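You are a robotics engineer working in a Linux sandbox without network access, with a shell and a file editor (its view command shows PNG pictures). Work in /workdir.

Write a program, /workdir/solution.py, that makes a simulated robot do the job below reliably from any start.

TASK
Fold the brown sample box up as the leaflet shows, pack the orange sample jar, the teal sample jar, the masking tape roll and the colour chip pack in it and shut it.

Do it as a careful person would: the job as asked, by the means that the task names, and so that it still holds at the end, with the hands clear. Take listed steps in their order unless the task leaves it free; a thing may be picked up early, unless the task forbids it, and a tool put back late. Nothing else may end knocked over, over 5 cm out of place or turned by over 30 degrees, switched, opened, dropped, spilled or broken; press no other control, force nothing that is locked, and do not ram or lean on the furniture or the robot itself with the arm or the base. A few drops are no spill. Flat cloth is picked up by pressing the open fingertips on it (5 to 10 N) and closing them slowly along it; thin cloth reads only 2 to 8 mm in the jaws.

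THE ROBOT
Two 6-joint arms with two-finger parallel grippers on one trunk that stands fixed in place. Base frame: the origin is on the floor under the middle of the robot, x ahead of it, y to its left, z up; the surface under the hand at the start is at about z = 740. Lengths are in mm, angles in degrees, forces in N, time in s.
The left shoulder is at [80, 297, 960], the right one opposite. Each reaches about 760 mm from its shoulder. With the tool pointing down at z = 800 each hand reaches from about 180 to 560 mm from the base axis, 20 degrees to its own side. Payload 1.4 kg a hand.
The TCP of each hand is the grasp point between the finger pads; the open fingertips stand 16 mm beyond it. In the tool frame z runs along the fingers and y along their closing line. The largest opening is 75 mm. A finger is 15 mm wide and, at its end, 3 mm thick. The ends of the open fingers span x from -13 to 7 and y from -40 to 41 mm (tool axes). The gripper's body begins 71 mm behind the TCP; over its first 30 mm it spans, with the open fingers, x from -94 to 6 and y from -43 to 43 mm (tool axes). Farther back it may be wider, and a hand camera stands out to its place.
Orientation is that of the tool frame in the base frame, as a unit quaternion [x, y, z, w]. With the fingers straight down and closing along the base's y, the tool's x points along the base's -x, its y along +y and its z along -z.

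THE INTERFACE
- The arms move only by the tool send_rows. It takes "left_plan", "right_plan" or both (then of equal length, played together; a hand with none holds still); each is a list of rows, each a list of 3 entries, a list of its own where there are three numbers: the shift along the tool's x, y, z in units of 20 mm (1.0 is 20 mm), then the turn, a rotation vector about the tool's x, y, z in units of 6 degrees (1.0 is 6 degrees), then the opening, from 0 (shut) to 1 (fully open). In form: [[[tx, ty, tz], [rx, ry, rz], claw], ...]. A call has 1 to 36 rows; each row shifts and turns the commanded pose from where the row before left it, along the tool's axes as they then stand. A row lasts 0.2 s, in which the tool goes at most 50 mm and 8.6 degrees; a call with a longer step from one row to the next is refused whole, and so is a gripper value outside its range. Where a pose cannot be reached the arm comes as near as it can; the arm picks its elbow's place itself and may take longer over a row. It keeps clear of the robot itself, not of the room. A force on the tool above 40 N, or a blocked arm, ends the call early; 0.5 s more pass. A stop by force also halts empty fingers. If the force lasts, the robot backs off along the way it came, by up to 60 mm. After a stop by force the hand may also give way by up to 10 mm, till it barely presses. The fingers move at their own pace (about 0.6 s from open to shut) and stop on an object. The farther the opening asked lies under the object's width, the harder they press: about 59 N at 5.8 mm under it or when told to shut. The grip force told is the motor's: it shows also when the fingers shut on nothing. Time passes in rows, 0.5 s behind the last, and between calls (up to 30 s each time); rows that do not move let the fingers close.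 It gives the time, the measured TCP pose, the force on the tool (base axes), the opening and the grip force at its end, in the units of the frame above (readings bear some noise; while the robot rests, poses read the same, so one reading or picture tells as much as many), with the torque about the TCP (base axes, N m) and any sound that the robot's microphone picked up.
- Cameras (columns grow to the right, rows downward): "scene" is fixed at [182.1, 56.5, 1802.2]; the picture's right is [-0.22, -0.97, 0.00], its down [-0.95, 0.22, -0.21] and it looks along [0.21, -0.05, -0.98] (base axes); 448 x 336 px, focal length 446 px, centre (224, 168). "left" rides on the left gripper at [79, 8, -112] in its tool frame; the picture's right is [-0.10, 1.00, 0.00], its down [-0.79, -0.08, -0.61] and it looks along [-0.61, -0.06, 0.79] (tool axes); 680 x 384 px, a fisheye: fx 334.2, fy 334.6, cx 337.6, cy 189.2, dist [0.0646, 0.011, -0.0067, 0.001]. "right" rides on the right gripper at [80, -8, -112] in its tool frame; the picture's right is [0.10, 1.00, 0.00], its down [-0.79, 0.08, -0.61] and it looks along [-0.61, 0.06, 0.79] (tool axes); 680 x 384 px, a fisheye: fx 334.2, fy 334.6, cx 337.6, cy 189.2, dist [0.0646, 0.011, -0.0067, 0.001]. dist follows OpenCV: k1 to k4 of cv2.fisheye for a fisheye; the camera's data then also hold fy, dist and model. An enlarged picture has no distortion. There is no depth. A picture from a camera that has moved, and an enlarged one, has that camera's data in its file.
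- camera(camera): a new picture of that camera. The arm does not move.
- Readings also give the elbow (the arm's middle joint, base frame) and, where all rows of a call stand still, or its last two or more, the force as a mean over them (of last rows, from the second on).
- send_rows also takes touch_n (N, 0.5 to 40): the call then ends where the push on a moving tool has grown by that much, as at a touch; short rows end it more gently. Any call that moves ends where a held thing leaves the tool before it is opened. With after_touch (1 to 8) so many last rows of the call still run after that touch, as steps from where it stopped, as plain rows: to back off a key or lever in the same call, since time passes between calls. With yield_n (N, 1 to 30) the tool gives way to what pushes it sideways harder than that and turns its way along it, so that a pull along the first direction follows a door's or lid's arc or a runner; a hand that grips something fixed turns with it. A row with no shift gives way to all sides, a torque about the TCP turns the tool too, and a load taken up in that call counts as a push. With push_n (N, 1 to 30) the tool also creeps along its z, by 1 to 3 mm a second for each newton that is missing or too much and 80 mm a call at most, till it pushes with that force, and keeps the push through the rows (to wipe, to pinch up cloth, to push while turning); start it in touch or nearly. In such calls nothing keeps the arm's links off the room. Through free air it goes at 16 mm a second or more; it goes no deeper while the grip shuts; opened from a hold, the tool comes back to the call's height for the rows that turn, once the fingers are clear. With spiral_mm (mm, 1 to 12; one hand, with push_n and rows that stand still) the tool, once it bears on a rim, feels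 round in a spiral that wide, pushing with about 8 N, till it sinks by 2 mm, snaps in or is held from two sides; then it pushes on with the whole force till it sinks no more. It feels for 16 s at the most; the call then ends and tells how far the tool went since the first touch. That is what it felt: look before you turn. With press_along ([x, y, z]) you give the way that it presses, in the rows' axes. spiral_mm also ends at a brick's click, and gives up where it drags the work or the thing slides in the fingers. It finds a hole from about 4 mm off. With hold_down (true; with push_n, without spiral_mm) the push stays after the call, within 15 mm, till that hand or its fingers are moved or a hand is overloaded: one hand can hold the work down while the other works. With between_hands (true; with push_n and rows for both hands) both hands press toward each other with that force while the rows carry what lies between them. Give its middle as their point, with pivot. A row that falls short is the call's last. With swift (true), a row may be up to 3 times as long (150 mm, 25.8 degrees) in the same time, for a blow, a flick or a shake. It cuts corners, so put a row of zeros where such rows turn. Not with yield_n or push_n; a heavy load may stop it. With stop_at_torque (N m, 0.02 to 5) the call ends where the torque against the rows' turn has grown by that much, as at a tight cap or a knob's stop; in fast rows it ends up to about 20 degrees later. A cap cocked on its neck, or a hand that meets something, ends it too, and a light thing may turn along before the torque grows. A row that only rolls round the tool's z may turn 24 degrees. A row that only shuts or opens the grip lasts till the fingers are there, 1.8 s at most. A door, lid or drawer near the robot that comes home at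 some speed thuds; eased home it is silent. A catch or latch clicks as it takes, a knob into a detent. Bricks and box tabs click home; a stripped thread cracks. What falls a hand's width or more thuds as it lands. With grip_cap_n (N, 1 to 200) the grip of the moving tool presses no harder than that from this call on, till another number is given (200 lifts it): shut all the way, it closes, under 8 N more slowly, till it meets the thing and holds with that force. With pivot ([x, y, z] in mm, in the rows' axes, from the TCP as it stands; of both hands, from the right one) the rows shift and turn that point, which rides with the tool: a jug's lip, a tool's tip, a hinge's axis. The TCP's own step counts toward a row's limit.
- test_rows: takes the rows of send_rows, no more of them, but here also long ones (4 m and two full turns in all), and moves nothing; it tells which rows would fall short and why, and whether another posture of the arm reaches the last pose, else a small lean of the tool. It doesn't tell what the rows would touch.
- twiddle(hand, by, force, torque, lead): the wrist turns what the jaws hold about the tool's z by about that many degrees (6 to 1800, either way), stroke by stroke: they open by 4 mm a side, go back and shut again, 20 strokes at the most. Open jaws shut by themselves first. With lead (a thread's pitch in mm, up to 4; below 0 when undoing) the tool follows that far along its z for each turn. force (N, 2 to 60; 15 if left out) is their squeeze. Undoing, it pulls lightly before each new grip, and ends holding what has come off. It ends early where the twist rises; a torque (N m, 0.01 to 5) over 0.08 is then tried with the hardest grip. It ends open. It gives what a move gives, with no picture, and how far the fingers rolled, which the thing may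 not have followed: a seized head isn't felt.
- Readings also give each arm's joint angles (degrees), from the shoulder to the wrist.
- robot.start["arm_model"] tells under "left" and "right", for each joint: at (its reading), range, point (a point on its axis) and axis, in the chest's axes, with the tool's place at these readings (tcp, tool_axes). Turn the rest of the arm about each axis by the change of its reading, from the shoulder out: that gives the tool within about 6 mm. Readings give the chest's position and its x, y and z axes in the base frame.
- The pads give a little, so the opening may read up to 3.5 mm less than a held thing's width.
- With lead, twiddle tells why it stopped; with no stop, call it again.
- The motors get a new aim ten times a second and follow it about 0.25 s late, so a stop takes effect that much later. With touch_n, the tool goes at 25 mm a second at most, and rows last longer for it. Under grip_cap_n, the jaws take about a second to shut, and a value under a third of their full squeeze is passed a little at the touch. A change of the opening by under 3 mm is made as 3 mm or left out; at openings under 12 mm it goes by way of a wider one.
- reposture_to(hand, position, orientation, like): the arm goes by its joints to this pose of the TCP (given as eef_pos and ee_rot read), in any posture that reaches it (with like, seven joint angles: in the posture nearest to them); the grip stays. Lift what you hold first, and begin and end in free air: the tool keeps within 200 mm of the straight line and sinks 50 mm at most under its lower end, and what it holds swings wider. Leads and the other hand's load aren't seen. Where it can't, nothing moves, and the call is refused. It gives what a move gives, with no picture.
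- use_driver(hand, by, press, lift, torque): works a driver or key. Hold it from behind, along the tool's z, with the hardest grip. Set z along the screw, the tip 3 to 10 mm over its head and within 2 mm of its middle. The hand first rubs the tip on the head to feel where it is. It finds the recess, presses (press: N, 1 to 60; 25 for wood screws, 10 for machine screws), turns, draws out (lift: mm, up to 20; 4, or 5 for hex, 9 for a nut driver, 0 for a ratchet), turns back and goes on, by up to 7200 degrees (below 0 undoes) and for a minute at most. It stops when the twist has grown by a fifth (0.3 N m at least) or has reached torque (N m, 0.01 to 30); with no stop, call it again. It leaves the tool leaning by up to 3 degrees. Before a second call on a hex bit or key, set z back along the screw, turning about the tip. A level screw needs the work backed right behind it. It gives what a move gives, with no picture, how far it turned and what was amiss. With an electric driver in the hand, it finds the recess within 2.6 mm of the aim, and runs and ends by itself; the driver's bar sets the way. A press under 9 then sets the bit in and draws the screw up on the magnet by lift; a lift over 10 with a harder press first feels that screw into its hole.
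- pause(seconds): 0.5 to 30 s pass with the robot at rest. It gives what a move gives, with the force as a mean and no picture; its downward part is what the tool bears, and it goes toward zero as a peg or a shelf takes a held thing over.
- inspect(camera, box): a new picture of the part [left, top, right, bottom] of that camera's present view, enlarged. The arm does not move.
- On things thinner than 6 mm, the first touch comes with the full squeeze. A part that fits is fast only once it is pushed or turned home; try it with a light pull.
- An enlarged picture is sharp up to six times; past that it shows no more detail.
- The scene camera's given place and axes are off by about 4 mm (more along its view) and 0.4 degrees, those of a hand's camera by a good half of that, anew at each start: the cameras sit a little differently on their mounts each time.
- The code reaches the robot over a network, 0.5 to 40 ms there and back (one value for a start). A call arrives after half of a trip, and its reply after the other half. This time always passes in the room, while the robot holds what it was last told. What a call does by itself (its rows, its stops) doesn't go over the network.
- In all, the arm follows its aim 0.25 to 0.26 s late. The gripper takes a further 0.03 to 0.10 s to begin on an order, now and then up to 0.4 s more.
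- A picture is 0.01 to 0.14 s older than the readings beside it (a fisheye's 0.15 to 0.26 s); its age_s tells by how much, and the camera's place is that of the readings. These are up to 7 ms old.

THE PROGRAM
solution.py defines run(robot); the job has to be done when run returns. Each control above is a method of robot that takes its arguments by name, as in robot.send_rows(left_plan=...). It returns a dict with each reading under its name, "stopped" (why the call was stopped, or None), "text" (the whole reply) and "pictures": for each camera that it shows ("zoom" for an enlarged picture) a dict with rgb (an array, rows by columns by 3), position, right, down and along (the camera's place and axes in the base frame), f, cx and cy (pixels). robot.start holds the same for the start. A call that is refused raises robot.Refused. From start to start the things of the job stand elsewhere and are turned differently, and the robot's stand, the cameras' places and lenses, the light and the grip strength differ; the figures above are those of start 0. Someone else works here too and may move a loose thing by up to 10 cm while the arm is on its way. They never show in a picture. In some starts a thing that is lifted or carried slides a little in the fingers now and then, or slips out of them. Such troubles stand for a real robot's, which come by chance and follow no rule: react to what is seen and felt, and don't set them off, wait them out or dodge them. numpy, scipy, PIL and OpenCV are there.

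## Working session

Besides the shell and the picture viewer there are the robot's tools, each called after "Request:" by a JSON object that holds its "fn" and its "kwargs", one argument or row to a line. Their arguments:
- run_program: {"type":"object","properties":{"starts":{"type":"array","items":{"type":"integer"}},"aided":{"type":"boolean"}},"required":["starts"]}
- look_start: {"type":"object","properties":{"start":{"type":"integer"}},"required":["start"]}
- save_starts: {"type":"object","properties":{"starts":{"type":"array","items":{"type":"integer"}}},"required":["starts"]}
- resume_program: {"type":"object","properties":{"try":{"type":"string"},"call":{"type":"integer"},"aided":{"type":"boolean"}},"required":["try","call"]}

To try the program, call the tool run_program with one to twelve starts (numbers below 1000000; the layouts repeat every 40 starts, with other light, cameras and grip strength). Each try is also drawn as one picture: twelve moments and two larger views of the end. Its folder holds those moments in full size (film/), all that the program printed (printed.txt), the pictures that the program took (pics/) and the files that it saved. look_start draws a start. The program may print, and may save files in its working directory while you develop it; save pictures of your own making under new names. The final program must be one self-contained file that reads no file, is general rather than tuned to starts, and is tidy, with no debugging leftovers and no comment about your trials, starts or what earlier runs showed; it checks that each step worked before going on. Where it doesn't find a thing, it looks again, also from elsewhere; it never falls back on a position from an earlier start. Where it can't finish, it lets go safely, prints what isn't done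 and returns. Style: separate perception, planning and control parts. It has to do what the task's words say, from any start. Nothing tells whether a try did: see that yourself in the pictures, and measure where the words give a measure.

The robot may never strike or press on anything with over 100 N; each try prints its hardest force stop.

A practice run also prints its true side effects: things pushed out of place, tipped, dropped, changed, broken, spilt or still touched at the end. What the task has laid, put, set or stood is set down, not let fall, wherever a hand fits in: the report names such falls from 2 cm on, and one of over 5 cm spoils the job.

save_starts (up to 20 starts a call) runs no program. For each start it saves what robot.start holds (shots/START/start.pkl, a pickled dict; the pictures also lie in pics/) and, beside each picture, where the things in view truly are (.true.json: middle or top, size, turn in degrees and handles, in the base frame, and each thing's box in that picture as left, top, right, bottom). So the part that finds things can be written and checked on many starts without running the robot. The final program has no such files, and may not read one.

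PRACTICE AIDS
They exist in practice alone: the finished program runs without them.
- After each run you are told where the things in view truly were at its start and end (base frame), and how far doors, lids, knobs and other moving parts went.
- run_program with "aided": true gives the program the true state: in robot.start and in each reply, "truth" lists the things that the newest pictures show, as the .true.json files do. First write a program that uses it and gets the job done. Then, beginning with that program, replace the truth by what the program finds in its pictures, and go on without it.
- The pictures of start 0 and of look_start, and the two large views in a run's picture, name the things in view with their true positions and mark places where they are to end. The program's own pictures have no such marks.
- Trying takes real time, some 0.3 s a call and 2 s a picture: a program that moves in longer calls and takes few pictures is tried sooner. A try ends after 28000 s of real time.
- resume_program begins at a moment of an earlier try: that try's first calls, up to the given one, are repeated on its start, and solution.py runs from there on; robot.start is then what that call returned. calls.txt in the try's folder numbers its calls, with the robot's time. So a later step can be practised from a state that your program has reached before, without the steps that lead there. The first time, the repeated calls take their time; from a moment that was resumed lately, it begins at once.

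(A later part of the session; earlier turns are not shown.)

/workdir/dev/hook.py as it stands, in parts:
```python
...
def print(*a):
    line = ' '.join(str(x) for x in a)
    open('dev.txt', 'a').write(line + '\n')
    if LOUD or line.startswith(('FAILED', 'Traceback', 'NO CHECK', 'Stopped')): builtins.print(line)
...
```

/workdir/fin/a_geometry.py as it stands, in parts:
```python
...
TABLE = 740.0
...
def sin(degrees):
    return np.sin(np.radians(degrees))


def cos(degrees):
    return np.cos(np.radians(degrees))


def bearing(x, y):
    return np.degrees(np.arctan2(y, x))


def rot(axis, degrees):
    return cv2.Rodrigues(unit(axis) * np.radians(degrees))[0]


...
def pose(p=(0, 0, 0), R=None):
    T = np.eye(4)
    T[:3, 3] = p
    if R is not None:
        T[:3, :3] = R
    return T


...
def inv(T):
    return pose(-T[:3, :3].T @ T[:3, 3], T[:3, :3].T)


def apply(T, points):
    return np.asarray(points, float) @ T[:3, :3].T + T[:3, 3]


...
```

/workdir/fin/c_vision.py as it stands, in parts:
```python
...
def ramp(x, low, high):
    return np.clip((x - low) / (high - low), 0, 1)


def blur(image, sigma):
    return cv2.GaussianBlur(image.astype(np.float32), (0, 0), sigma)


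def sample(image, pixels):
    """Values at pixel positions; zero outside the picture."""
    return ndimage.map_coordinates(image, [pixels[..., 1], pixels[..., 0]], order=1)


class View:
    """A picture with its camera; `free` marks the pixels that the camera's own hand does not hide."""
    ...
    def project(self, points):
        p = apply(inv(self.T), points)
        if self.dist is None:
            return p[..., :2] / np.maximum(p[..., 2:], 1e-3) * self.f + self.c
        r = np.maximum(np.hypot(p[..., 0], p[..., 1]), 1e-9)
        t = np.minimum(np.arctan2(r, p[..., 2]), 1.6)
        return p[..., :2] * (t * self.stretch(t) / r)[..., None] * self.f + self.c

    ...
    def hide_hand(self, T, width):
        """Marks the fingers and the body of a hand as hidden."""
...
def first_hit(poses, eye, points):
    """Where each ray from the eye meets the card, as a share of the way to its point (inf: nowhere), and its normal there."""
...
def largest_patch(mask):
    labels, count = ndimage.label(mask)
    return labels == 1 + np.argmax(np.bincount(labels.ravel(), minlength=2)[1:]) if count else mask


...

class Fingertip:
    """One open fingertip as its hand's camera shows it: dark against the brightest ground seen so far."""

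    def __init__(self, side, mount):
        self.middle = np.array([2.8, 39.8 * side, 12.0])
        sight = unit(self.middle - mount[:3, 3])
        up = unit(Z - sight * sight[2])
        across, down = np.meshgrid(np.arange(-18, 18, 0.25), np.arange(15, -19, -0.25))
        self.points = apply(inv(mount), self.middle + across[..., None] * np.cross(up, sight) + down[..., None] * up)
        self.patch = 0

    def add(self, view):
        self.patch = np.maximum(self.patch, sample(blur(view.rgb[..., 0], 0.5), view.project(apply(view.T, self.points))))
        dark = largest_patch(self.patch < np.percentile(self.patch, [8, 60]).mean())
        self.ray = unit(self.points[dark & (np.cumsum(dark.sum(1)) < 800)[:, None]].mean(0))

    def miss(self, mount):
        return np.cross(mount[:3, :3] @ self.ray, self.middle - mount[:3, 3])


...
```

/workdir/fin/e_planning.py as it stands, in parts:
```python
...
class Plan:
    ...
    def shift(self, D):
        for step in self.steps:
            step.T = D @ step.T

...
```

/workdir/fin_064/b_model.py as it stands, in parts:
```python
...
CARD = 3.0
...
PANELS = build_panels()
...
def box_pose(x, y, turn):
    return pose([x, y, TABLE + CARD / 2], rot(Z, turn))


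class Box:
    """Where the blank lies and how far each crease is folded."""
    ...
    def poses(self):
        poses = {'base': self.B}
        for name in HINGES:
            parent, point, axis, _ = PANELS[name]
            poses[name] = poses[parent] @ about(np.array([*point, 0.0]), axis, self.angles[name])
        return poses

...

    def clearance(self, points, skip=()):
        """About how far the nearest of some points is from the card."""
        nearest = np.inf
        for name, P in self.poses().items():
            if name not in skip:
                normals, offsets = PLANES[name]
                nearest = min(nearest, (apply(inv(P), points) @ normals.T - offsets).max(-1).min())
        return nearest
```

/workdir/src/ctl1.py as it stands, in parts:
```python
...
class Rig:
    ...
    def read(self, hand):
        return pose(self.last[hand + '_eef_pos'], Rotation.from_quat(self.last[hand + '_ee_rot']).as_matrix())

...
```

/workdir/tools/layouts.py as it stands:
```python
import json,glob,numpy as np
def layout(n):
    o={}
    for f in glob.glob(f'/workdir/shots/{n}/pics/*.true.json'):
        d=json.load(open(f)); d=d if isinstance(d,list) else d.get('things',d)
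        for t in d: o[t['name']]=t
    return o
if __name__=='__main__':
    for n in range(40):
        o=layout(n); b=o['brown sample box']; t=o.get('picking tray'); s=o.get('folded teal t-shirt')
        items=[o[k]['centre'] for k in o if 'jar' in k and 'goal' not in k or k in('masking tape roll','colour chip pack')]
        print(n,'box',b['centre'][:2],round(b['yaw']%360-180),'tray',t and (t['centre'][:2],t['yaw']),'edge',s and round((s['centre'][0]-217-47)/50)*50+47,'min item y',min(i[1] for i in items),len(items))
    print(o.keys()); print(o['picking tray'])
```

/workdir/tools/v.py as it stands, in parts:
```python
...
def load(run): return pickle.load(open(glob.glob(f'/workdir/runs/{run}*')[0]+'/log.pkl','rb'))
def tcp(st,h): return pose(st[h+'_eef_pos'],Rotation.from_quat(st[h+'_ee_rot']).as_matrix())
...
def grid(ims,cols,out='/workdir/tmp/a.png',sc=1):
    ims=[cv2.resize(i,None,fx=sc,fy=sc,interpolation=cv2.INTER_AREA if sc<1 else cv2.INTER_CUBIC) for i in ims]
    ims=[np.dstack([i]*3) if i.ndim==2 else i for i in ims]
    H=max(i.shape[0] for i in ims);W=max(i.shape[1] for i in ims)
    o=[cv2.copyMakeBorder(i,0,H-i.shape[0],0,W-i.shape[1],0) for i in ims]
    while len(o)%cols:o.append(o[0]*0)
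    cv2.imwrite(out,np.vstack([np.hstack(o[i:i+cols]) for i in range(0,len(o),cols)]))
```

View /workdir/tmp/o.png

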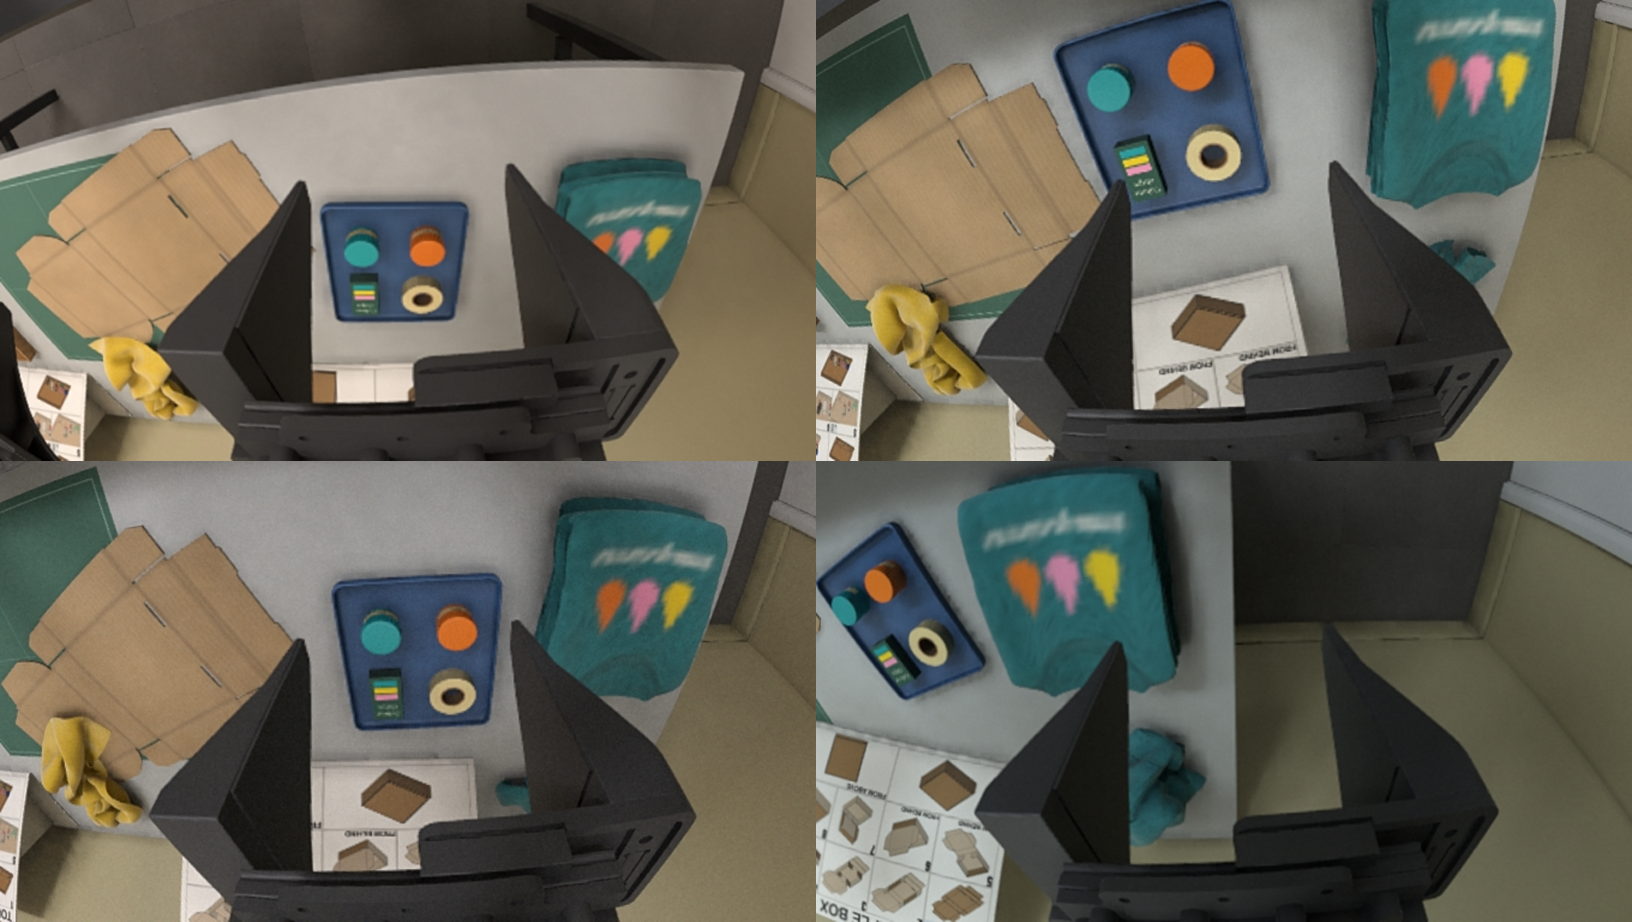

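```bash
cd /workdir && rm tmp/o.png; cat > tmp/o3.py <<'E'
exec(open('/workdir/tools/f.py').read())
IT=['orange sample jar','teal sample jar','masking tape roll','colour chip pack']
crops=[]
for n in (0,3,9,17,28,33):
    o=layout(n); p=pickle.load(open(f'/workdir/shots/{n}/start.pkl','rb'))
    v=View(p['pictures']['left'])
    for k in IT:
        cx,cy=v.project(np.array(o[k]['centre'])).astype(int)
        c=np.pad(v.rgb,((160,160),(160,160),(0,0)))[cy+115:cy+205,cx+115:cx+205,::-1]
        if c.size: crops.append(cv2.resize(c,None,fx=2,fy=2,interpolation=cv2.INTER_CUBIC))
grid(crops,8,'tmp/o.png',1)
E
python3 tmp/o3.py
```

```text
(no output)
```

View /workdir/tmp/o.png

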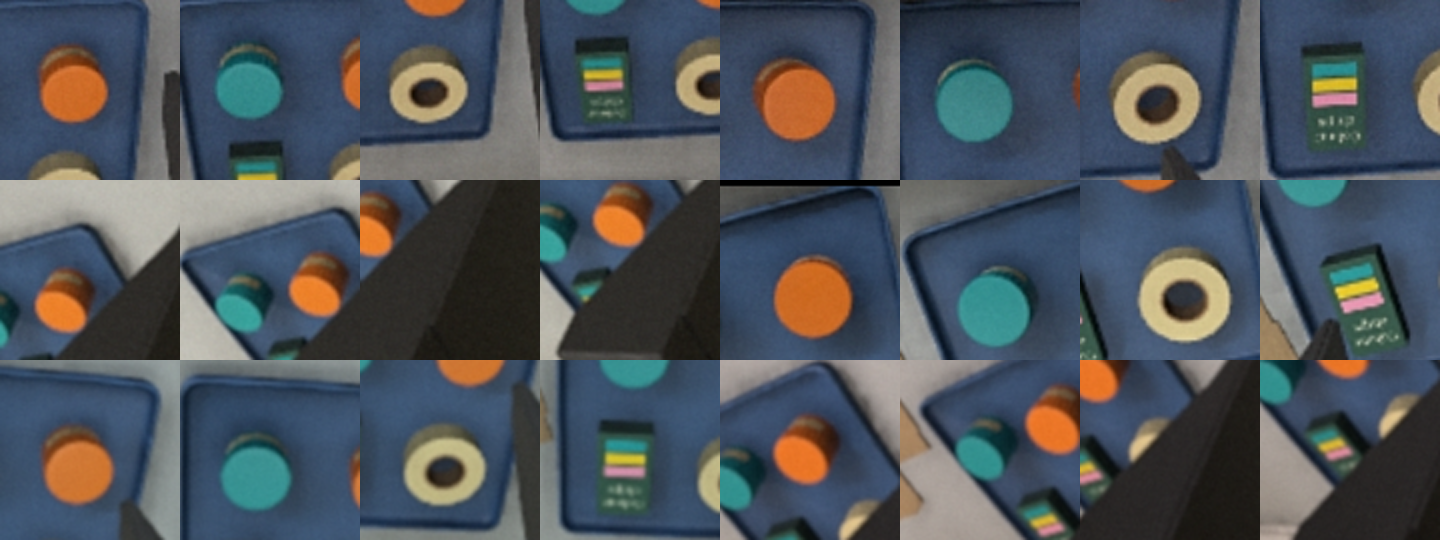

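```bash
cd /workdir && cat > tmp/o3.py <<'E'
exec(open('/workdir/tools/f.py').read())
IT=['orange sample jar','teal sample jar','masking tape roll','colour chip pack']
def rect(v,c,z,yaw=0,R=60,step=1.0):
    a=np.arange(-R,R+.1,step); g=np.stack(np.broadcast_arrays(a[:,None],a,0.),-1)@rot(Z,yaw).T+[c[0],c[1],z]
    px=v.project(g); return np.stack([sample(v.rgb[...,i].astype(float),px) for i in range(3)],-1)
S={};packs=[];rings=[]
def chroma(im): l=np.log(im+4); return l[...,0]-l[...,1],l[...,1]-l[...,2],l.mean(-1)
for n in range(40):
    o=layout(n); p=pickle.load(open(f'/workdir/shots/{n}/start.pkl','rb'))
    v=View(p['pictures']['left'])
    for k in IT:
        t=o[k]; im=rect(v,t['centre'],t['foot_top_z'][1],t['yaw']+90 if 'pack' in k else 0); r,y,l=chroma(im)
        m={'ora':(r>0.5)&(y>0.4),'tea':(r<-0.5)&(y>-0.2)&(l>4.3),'mas':(abs(r-0.1)<0.15)&(y>0.2)&(l>4.9),'col':(abs(r-0.15)<0.2)&(y>0.8)&(l>4.2)}[k[:3]]
        m=largest_patch(m)
        if m.sum()<{'ora':1000,'tea':1000,'mas':1300,'col':150}[k[:3]] or m.sum()>2500: continue
        i,j=ndimage.center_of_mass(m)
        if k[:3]=='col':
            im=ndimage.shift(im,(60-i,60-j,0),order=1); packs.append(im); r,y,l=chroma(im)
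            for nm,(a,b) in dict(y=(60,60),t=(50,60),p=(70,60),g=(78,60),g2=(60,76)).items(): S.setdefault(nm,[]).append([x[a,b] for x in (r,y,l)])
        else:
            e=ndimage.binary_erosion(m,iterations=4); S.setdefault(k,[]).append([np.median(x[e]) for x in (r,y,l)])
            if k[:3]=='mas': rings.append(ndimage.shift(im,(60-i,60-j,0),order=1))
for k,s in S.items(): s=np.array(s); print(k,len(s),*[np.array2string(np.percentile(s,q,axis=0),precision=2) for q in (0,50,100)])
grid([np.uint8(np.median(x,0))[:,:,::-1] for x in (packs,rings)],2,'tmp/o.png',5)
E
python3 tmp/o3.py
```

```text
orange sample jar 38 [0.51 0.57 4.27] [0.62 0.9  4.62] [0.7  1.15 4.96]
teal sample jar 37 [-1.11 -0.06  4.5 ] [-0.95  0.01  4.66] [-0.68  0.07  4.92]
masking tape roll 23 [0.04 0.27 5.01] [0.11 0.32 5.14] [0.16 0.38 5.31]
y 18 [0.08 1.12 4.71] [0.15 1.34 4.81] [0.21 1.5  5.01]
t 18 [-1.25 -0.03  4.44] [-1.1   0.02  4.57] [-1.01  0.06  4.76]
p 18 [ 0.35 -0.17  5.04] [ 0.42 -0.13  5.12] [ 0.49 -0.08  5.29]
g 18 [-0.43  0.08  4.12] [-0.3   0.17  4.2 ] [-0.17  0.25  4.46]
g2 18 [-0.38  0.14  3.99] [-0.25  0.31  4.19] [-0.15  0.48  4.45]
```

View /workdir/tmp/o.png

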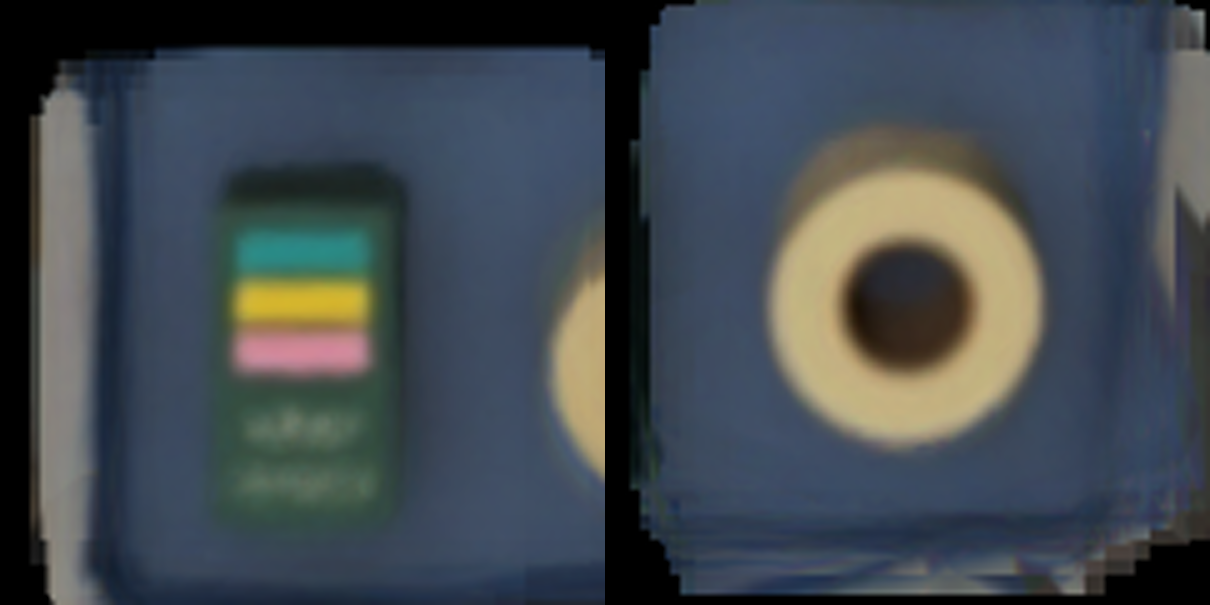

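```bash
cd /workdir && python3 - <<'E'
def sub(f,a,b,n=1):
    s=open(f).read(); assert s.count(a)>=1,(f,a); open(f,'w').write(s.replace(a,b,n))
sub('fin/b_model.py','''    def clearance(self, points, skip=()):''','''    def flap_tip(self):
        """The free edge of the tuck flap in the box's frame."""
        return apply(inv(self.B) @ self.poses()['flap'], [0, PANELS['flap'][3][0][1], 0])

    def clearance(self, points, skip=()):''')
open('fin/b_model.py','a').write('''

class Thing:
    """A thing to be packed: its size, its spot in the box, the paints of its top, and its pose once it has been seen."""

    def __init__(self, name, length, width, height, spot, pattern):
        self.name, self.length, self.width, self.height = name, length, width, height
        self.spot, self.pattern, self.T = spot, pattern, None

    @property
    def round(self):
        return self.length == self.width

    def placed(self, T):
        other = copy.copy(self)
        other.T = T
        return other

    def clearance(self, points):
        a, b, z = np.moveaxis(apply(inv(self.T), points), -1, 0)
        aside = np.hypot(a, b) - self.width / 2 if self.round else np.maximum(abs(a) - self.length / 2, abs(b) - self.width / 2)
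        return np.maximum(aside, z - self.height).min()

    def lies_in(self, box):
        """Whether it lies in the box, out of the way of the wings and the tuck flap."""
        T = inv(box.B) @ self.T
        half = self.width / 2 if self.round else abs(T[:2, :2]) @ [self.length / 2, self.width / 2]
        return bool(np.all(T[:2, 3] - half > [-84, -82]) and np.all(T[:2, 3] + half < [84, 68]))


def things_to_pack():
    """A pattern lists paints with their weights and the rings (radii) or bars (middle, length, width) that they fill."""
    jar = lambda paint: [(paint, 1, (0, 18.5)), (paint, -1, (21, 27))]
    roll = [('cream', 1, (15, 25)), ('cream', -0.6, (0, 11)), ('cream', -0.4, (29, 34))]
    bars = [(paint, 1 / 3, (middle, 8, 26)) for paint, middle in (('teal', -23), ('yellow', -13), ('pink', -3))]
    return [Thing('orange sample jar', 39, 39, 30, (34, -42), jar('orange')),
            Thing('teal sample jar', 39, 39, 30, (-42, -42), jar('teal')),
            Thing('masking tape roll', 53, 53, 19, (40, 26), roll),
            Thing('colour chip pack', 64, 36, 18, (-38, 24), bars)]
''')
sub('fin/c_vision.py','''class Fingertip:''','''PAINTS = {'orange': (0.62, 0.9, 0.17, 0.4), 'teal': (-0.95, 0.0, 0.35, 0.14), 'cream': (0.1, 0.32, 0.08, 0.13),
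          'yellow': (0.15, 1.3, 0.16, 0.45), 'pink': (0.42, -0.13, 0.16, 0.16)}


def paint_map(paint, red, yellow, light):
    """How much a map shows of a paint on a top face, which is brighter than the sides next to it."""
    usual_red, usual_yellow, red_range, yellow_range = PAINTS[paint]
    like = ramp(np.hypot((red - usual_red) / red_range, (yellow - usual_yellow) / yellow_range), 2, 1)
    brightest = ndimage.maximum_filter(blur(light * (like > 0.5), 1.5), 31)
    return like * ramp(light - brightest, -0.4, -0.15)


def seek_thing(view, thing, box, middle, reach):
    """How well the best match of a thing's top within a reach of a point is, from 0 to 1, and the thing's pose there."""
    step, floor = 1.5, TABLE + CARD
    span = np.arange(-reach - 36, reach + 36, step)
    points = np.stack(np.broadcast_arrays(middle[0] + span[:, None], middle[1] + span, floor + thing.height), -1)
    pixels = view.project(points)
    open_view = first_hit(box.poses(), view.eye, points[::3, ::3].reshape(-1, 3))[0].reshape(points[::3, ::3].shape[:2]) > 1
    free = sample(view.free, pixels) * open_view.repeat(3, 0).repeat(3, 1)[:len(span), :len(span)]
    chroma = [sample(image, pixels) for image in view.chroma()]
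    maps = {paint: np.float32(paint_map(paint, *chroma) * free) for paint, _, _ in thing.pattern}
    x, y = np.mgrid[-24:25, -24:25] * step
    found = []
    for turn in (0,) if thing.round else range(0, 360, 4):
        a, b, score = x * cos(turn) + y * sin(turn), y * cos(turn) - x * sin(turn), 0
        for paint, weight, shape in thing.pattern:
            depth = (np.minimum(np.hypot(a, b) - shape[0] + step * (shape[0] == 0), shape[1] - np.hypot(a, b)) if len(shape) == 2
                     else np.minimum(shape[1] / 2 - abs(a - shape[0]), shape[2] / 2 - abs(b)))
            region = ramp(depth, -step / 2, step / 2)
            mean = lambda image: cv2.filter2D(image, -1, region / region.sum(), borderType=cv2.BORDER_CONSTANT)
            score = score + weight * mean(maps[paint]) / np.maximum(mean(free), 0.8 if weight > 0 else 0.3)
        index = np.unravel_index(score.argmax(), score.shape)
        found.append((score[index], turn, pose([*points[index][:2], floor], rot(Z, turn))))
    return max(found, key=lambda entry: entry[:2])[::2]


class Fingertip:''')
E
cat > tmp/o4.py <<'E'
exec(open('/workdir/tools/f.py').read())
R={}
for n in range(0,40,2):
    o=layout(n); p=pickle.load(open(f'/workdir/shots/{n}/start.pkl','rb')); b=o['brown sample box']; box=Box(box_pose(*b['centre'][:2],b['yaw']-180))
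    for c in ('left','scene'):
        v=View(p['pictures'][c]); 
        if c=='left': v.hide_hand(tcp(p,'left'),75)
        line=''
        for t in things_to_pack():
            tr=o[t.name]; t0=time.time(); s,T=seek_thing(v,t,box,np.array([450,150]),330); e=T[:2,3]-tr['centre'][:2]
            line+=' %.2f %4.0f %4.0f'%(s,*e)+('' if t.round else ' %4.0f'%((bearing(*T[:2,0])-tr['yaw'])%180-90))+' |'
        print(n,c[0],line,'%.1f'%(time.time()-t0))
E
python3 tmp/o4.py
```

```text
0 l  0.98   -8  -13 | 0.99  -10  -14 | 0.99   -8  -17 | 0.85  -11  -18   -4 | 7.4
0 s  0.00 -350 -517 | 0.99    8    0 | 0.87    8    1 | 0.70    8    2    0 | 7.3
2 l  1.00   10   -6 | 0.99    8   -7 | 0.99   14   -8 | 0.83   10  -10   -0 | 7.2
2 s  0.95   -4    2 | 0.95   -5    4 | 0.99   -4    6 | 0.44   -5    4   -8 | 7.3
4 l  0.99  -10   -8 | 0.99   -5   -8 | 1.00   -8   -4 | 0.83   -6   -5    1 | 7.3
4 s  0.23  -11    2 | 0.97    2    2 | 0.74    4    2 | 0.53    2    1   -3 | 7.1
6 l  0.99    1  -10 | 0.99   12   -8 | 0.73    0    0 | 0.88   11    2   10 | 7.6
6 s  0.18   -6   -6 | 0.43   16  234 | 0.36  320 -206 | 0.33  314  310  -46 | 7.4
8 l  0.98   -1   -1 | 0.99   -4   -2 | 0.99    2   -7 | 0.89   -4   -8   -3 | 7.2
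8 s  0.89   -6  -10 | 0.94   -4   -6 | 0.85   -5   -7 | 0.34 -116   22  -55 | 7.3
10 l  0.99    1  -12 | 0.97    3  -14 | 0.99    4  -15 | 0.71    3  -16   -2 | 7.2
10 s  0.86   -0    6 | 0.96    0    4 | 0.99    1    4 | 0.66  -86  340   26 | 7.2
12 l  0.32  -40   14 | 0.91  -30   24 | 0.27   70 -403 | 0.65  -40  261  -35 | 7.1
12 s  0.94   -4   -1 | 0.76   -2    3 | 0.99   -2    0 | 0.64  -46  288  -15 | 7.0
14 l  0.75   -8  180 | 0.98    4   -1 | 0.25 -258 -220 | 0.66  -86  308   33 | 7.3
14 s  0.82    6   -8 | 0.97    6  -10 | 0.99    6   -9 | 0.66 -103  310   33 | 7.3
16 l  1.00   12  -18 | 0.99   16  -20 | 0.98   18  -16 | 0.81   20  -20    2 | 6.8
16 s  0.93   10    8 | 0.64  -48  296 | 0.87   10   10 | 0.54  -68  330  -18 | 7.0
18 l  0.98    2   18 | 0.99   -2   16 | 0.99    3   16 | 0.88   -2   15   -3 | 7.2
18 s  0.87   -4    7 | 0.92   -3    8 | 0.90   -3   10 | 0.36 -108   54  -63 | 7.2
20 l  0.98  -22  -12 | 0.98  -24  -15 | 0.97  -20  -14 | 0.78  -24  -16    0 | 7.1
20 s  0.62  -16   -7 | 0.97  -13   -8 | 0.91  -14   -6 | 0.64 -109  274    4 | 7.1
22 l  0.69  -34  185 | 0.97  -18   14 | 0.25  -40 -198 | 0.66 -128  293   20 | 7.1
22 s  0.94   -6    2 | 0.97   -6    3 | 0.98   -5    2 | 0.63 -142  316    8 | 6.9
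24 l  0.98    2   -3 | 0.96   -2   -4 | 0.26 -110 -173 | 0.74    4  -14   -2 | 7.5
24 s  0.71   -9   -9 | 0.94   -8   -8 | 0.98   -8  -10 | 0.65  -42  280   14 | 7.3
26 l  0.96  -24  -18 | 0.97  -22  -22 | 0.96  -28  -16 | 0.71  -28  -17    4 | 7.1
26 s  0.06   78   -9 | 0.98    0   -8 | 0.90    0   -6 | 0.69    0   -6    0 | 6.6
28 l  0.98    6  -10 | 0.99   11  -10 | 0.99   10   -6 | 0.82   13   -6    5 | 7.3
28 s  0.87  -12   -2 | 0.94  -10    2 | 0.98  -10    2 | 0.65 -125  313   -7 | 7.1
30 l  0.47  -11  -20 | 0.98    2  -20 | 0.33   36  406 | 0.48    1  -18    5 | 7.3
30 s  0.89   -2   -4 | 0.98   -1   -8 | 0.96   -2   -7 | 0.62   -2   -6    1 | 7.2
32 l  0.96   -4    2 | 0.96   -4    4 | 0.97   -8    4 | 0.74  -10    6    2 | 7.2
32 s  0.41    2    2 | 0.97   -1    5 | 0.92   -1    4 | 0.59   -2    5    2 | 7.2
34 l  0.92  -41   16 | 0.91  -48   22 | 0.26 -323  326 | 0.65 -104  281  -45 | 7.3
34 s  0.83   10   -4 | 0.83   10   -2 | 0.98   10   -2 | 0.40  -90   32  -77 | 7.0
36 l  0.72  106  174 | 0.82   47  -10 | 0.24 -161 -176 | 0.65   16  294  -31 | 7.1
36 s  0.91   -2   -6 | 0.94    0   -4 | 1.00   -0   -4 | 0.64  -54  294   21 | 7.1
38 l  0.98   16   -2 | 0.97   22   -4 | 0.97   26    0 | 0.86   27   -2    1 | 6.7
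38 s  0.92  -16  -12 | 0.98  -14  -10 | 0.91  -15  -12 | 0.44  -18   -7    5 | 6.9
```

```bash
cd /workdir && python3 - <<'E'
def sub(f,a,b,n=1):
    s=open(f).read(); assert s.count(a)>=1,(f,a); open(f,'w').write(s.replace(a,b,n))
s=open('fin/c_vision.py').read()
i,j=s.index('def seek_thing'),s.index('class Fingertip')
open('fin/c_vision.py','w').write(s[:i]+'''def pattern_kernel(pattern, paint, turn, step):
    """Weights with which one paint counts around the middle of a thing."""
    x, y = np.mgrid[-24:25, -24:25] * step
    a, b, r, kernel = x * cos(turn) + y * sin(turn), y * cos(turn) - x * sin(turn), np.hypot(x, y), 0
    for _, weight, shape in (part for part in pattern if part[0] == paint):
        if len(shape) == 2:
            depth = np.minimum(r - shape[0], shape[1] - r)
        else:
            depth = np.minimum(shape[1] / 2 - abs(a - shape[0]), shape[2] / 2 - abs(b))
        region = ramp(depth, -step / 2, step / 2)
        kernel = kernel + weight * region / region.sum()
    return kernel


def seek_thing(view, thing, box, middle, reach):
    """The best match of a thing's top within a reach of a point: its merit, up to 1, and the thing's pose."""
    step, floor = 1.5, TABLE + CARD
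    span = (np.arange(3 * int(reach / 2.25 + 16)) + 0.5) * step - reach - 36
    points = np.stack(np.broadcast_arrays(middle[0] + span[:, None], middle[1] + span, floor + thing.height), -1)
    pixels = view.project(points)
    unhidden = first_hit(box.poses(), view.eye, points[1::3, 1::3].reshape(-1, 3))[0] > 1
    free = sample(view.free, pixels) * unhidden.reshape(len(span) // 3, -1).repeat(3, 0).repeat(3, 1)
    chroma = [sample(image, pixels) for image in view.chroma()]
    maps = {part[0]: np.float32(paint_map(part[0], *chroma) * free + 0.25 * (1 - free)) for part in thing.pattern}
    found = []
    for turn in (0,) if thing.round else range(0, 360, 4):
        merit = sum(cv2.filter2D(image, -1, pattern_kernel(thing.pattern, paint, turn, step)) for paint, image in maps.items())
        index = np.unravel_index(merit.argmax(), merit.shape)
        found.append((merit[index], turn, pose([*points[index][:2], floor], rot(Z, turn))))
    return max(found, key=lambda entry: entry[:2])[::2]


'''+s[j:])
sub('fin/b_model.py','''    jar = lambda paint: [(paint, 1, (0, 18.5)), (paint, -1, (21, 27))]
    roll = [('cream', 1, (15, 25)), ('cream', -0.6, (0, 11)), ('cream', -0.4, (29, 34))]
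    bars = [(paint, 1 / 3, (middle, 8, 26)) for paint, middle in (('teal', -23), ('yellow', -13), ('pink', -3))]
    return [Thing('orange sample jar', 39, 39, 30, (34, -42), jar('orange')),
            Thing('teal sample jar', 39, 39, 30, (-42, -42), jar('teal')),''','''    orange = [('orange', 1, (-1, 18.5)), ('orange', -1, (21, 27)), ('teal', -0.6, (21, 27))]
    teal = [('teal', 1, (-1, 18.5)), ('teal', -1, (21, 27)), ('teal', -0.6, (27, 35))]
    roll = [('cream', 1, (15, 25)), ('cream', -0.6, (-1, 11)), ('cream', -0.4, (29, 34))]
    bars = [('teal', 0.34, (-23, 7, 25)), ('yellow', 0.34, (-13, 7, 25)), ('pink', 0.34, (-3, 7, 25)), ('teal', -0.6, (17, 28, 34))]
    return [Thing('orange sample jar', 39, 39, 30, (34, -42), orange),
            Thing('teal sample jar', 39, 39, 30, (-42, -42), teal),''')
E
cat > tmp/o4.py <<'E'
exec(open('/workdir/tools/f.py').read())
R={}
for n in range(0,40,1):
    o=layout(n); p=pickle.load(open(f'/workdir/shots/{n}/start.pkl','rb')); b=o['brown sample box']; box=Box(box_pose(*b['centre'][:2],b['yaw']-180))
    for c in ('left','scene'):
        v=View(p['pictures'][c]); 
        if c=='left': v.hide_hand(tcp(p,'left'),75)
        for t in things_to_pack():
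            tr=o[t.name]; t0=time.time(); s,T=seek_thing(v,t,box,np.array([450,200]),300); e=T[:2,3]-tr['centre'][:2]
            R.setdefault((c,t.name,np.linalg.norm(e)<60),[]).append(s)
for k in sorted(R): print(k,len(R[k]),np.array2string(np.percentile(R[k],(0,20,50,100)),precision=2))
print(time.time()-t0)
E
python3 tmp/o4.py
```

```text
('left', 'colour chip pack', np.False_) 10 [0.63 0.65 0.65 0.67]
('left', 'colour chip pack', np.True_) 30 [0.46 0.78 0.87 0.97]
('left', 'masking tape roll', np.False_) 13 [0.16 0.25 0.26 0.3 ]
('left', 'masking tape roll', np.True_) 27 [0.57 0.93 0.98 1.  ]
('left', 'orange sample jar', np.False_) 6 [0.3  0.44 0.52 0.64]
('left', 'orange sample jar', np.True_) 34 [0.19 0.94 0.98 0.99]
('left', 'teal sample jar', np.False_) 2 [0.32 0.33 0.33 0.34]
('left', 'teal sample jar', np.True_) 38 [0.73 0.96 0.98 1.  ]
('scene', 'colour chip pack', np.False_) 24 [0.34 0.37 0.64 0.65]
('scene', 'colour chip pack', np.True_) 16 [0.38 0.47 0.62 0.78]
('scene', 'masking tape roll', np.False_) 2 [0.39 0.39 0.41 0.43]
('scene', 'masking tape roll', np.True_) 38 [0.47 0.87 0.96 1.  ]
('scene', 'orange sample jar', np.False_) 2 [0.06 0.06 0.06 0.06]
('scene', 'orange sample jar', np.True_) 38 [0.19 0.76 0.89 0.96]
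('scene', 'teal sample jar', np.False_) 2 [0.42 0.45 0.48 0.55]
('scene', 'teal sample jar', np.True_) 38 [0.76 0.91 0.97 0.99]
3.56538987159729
```

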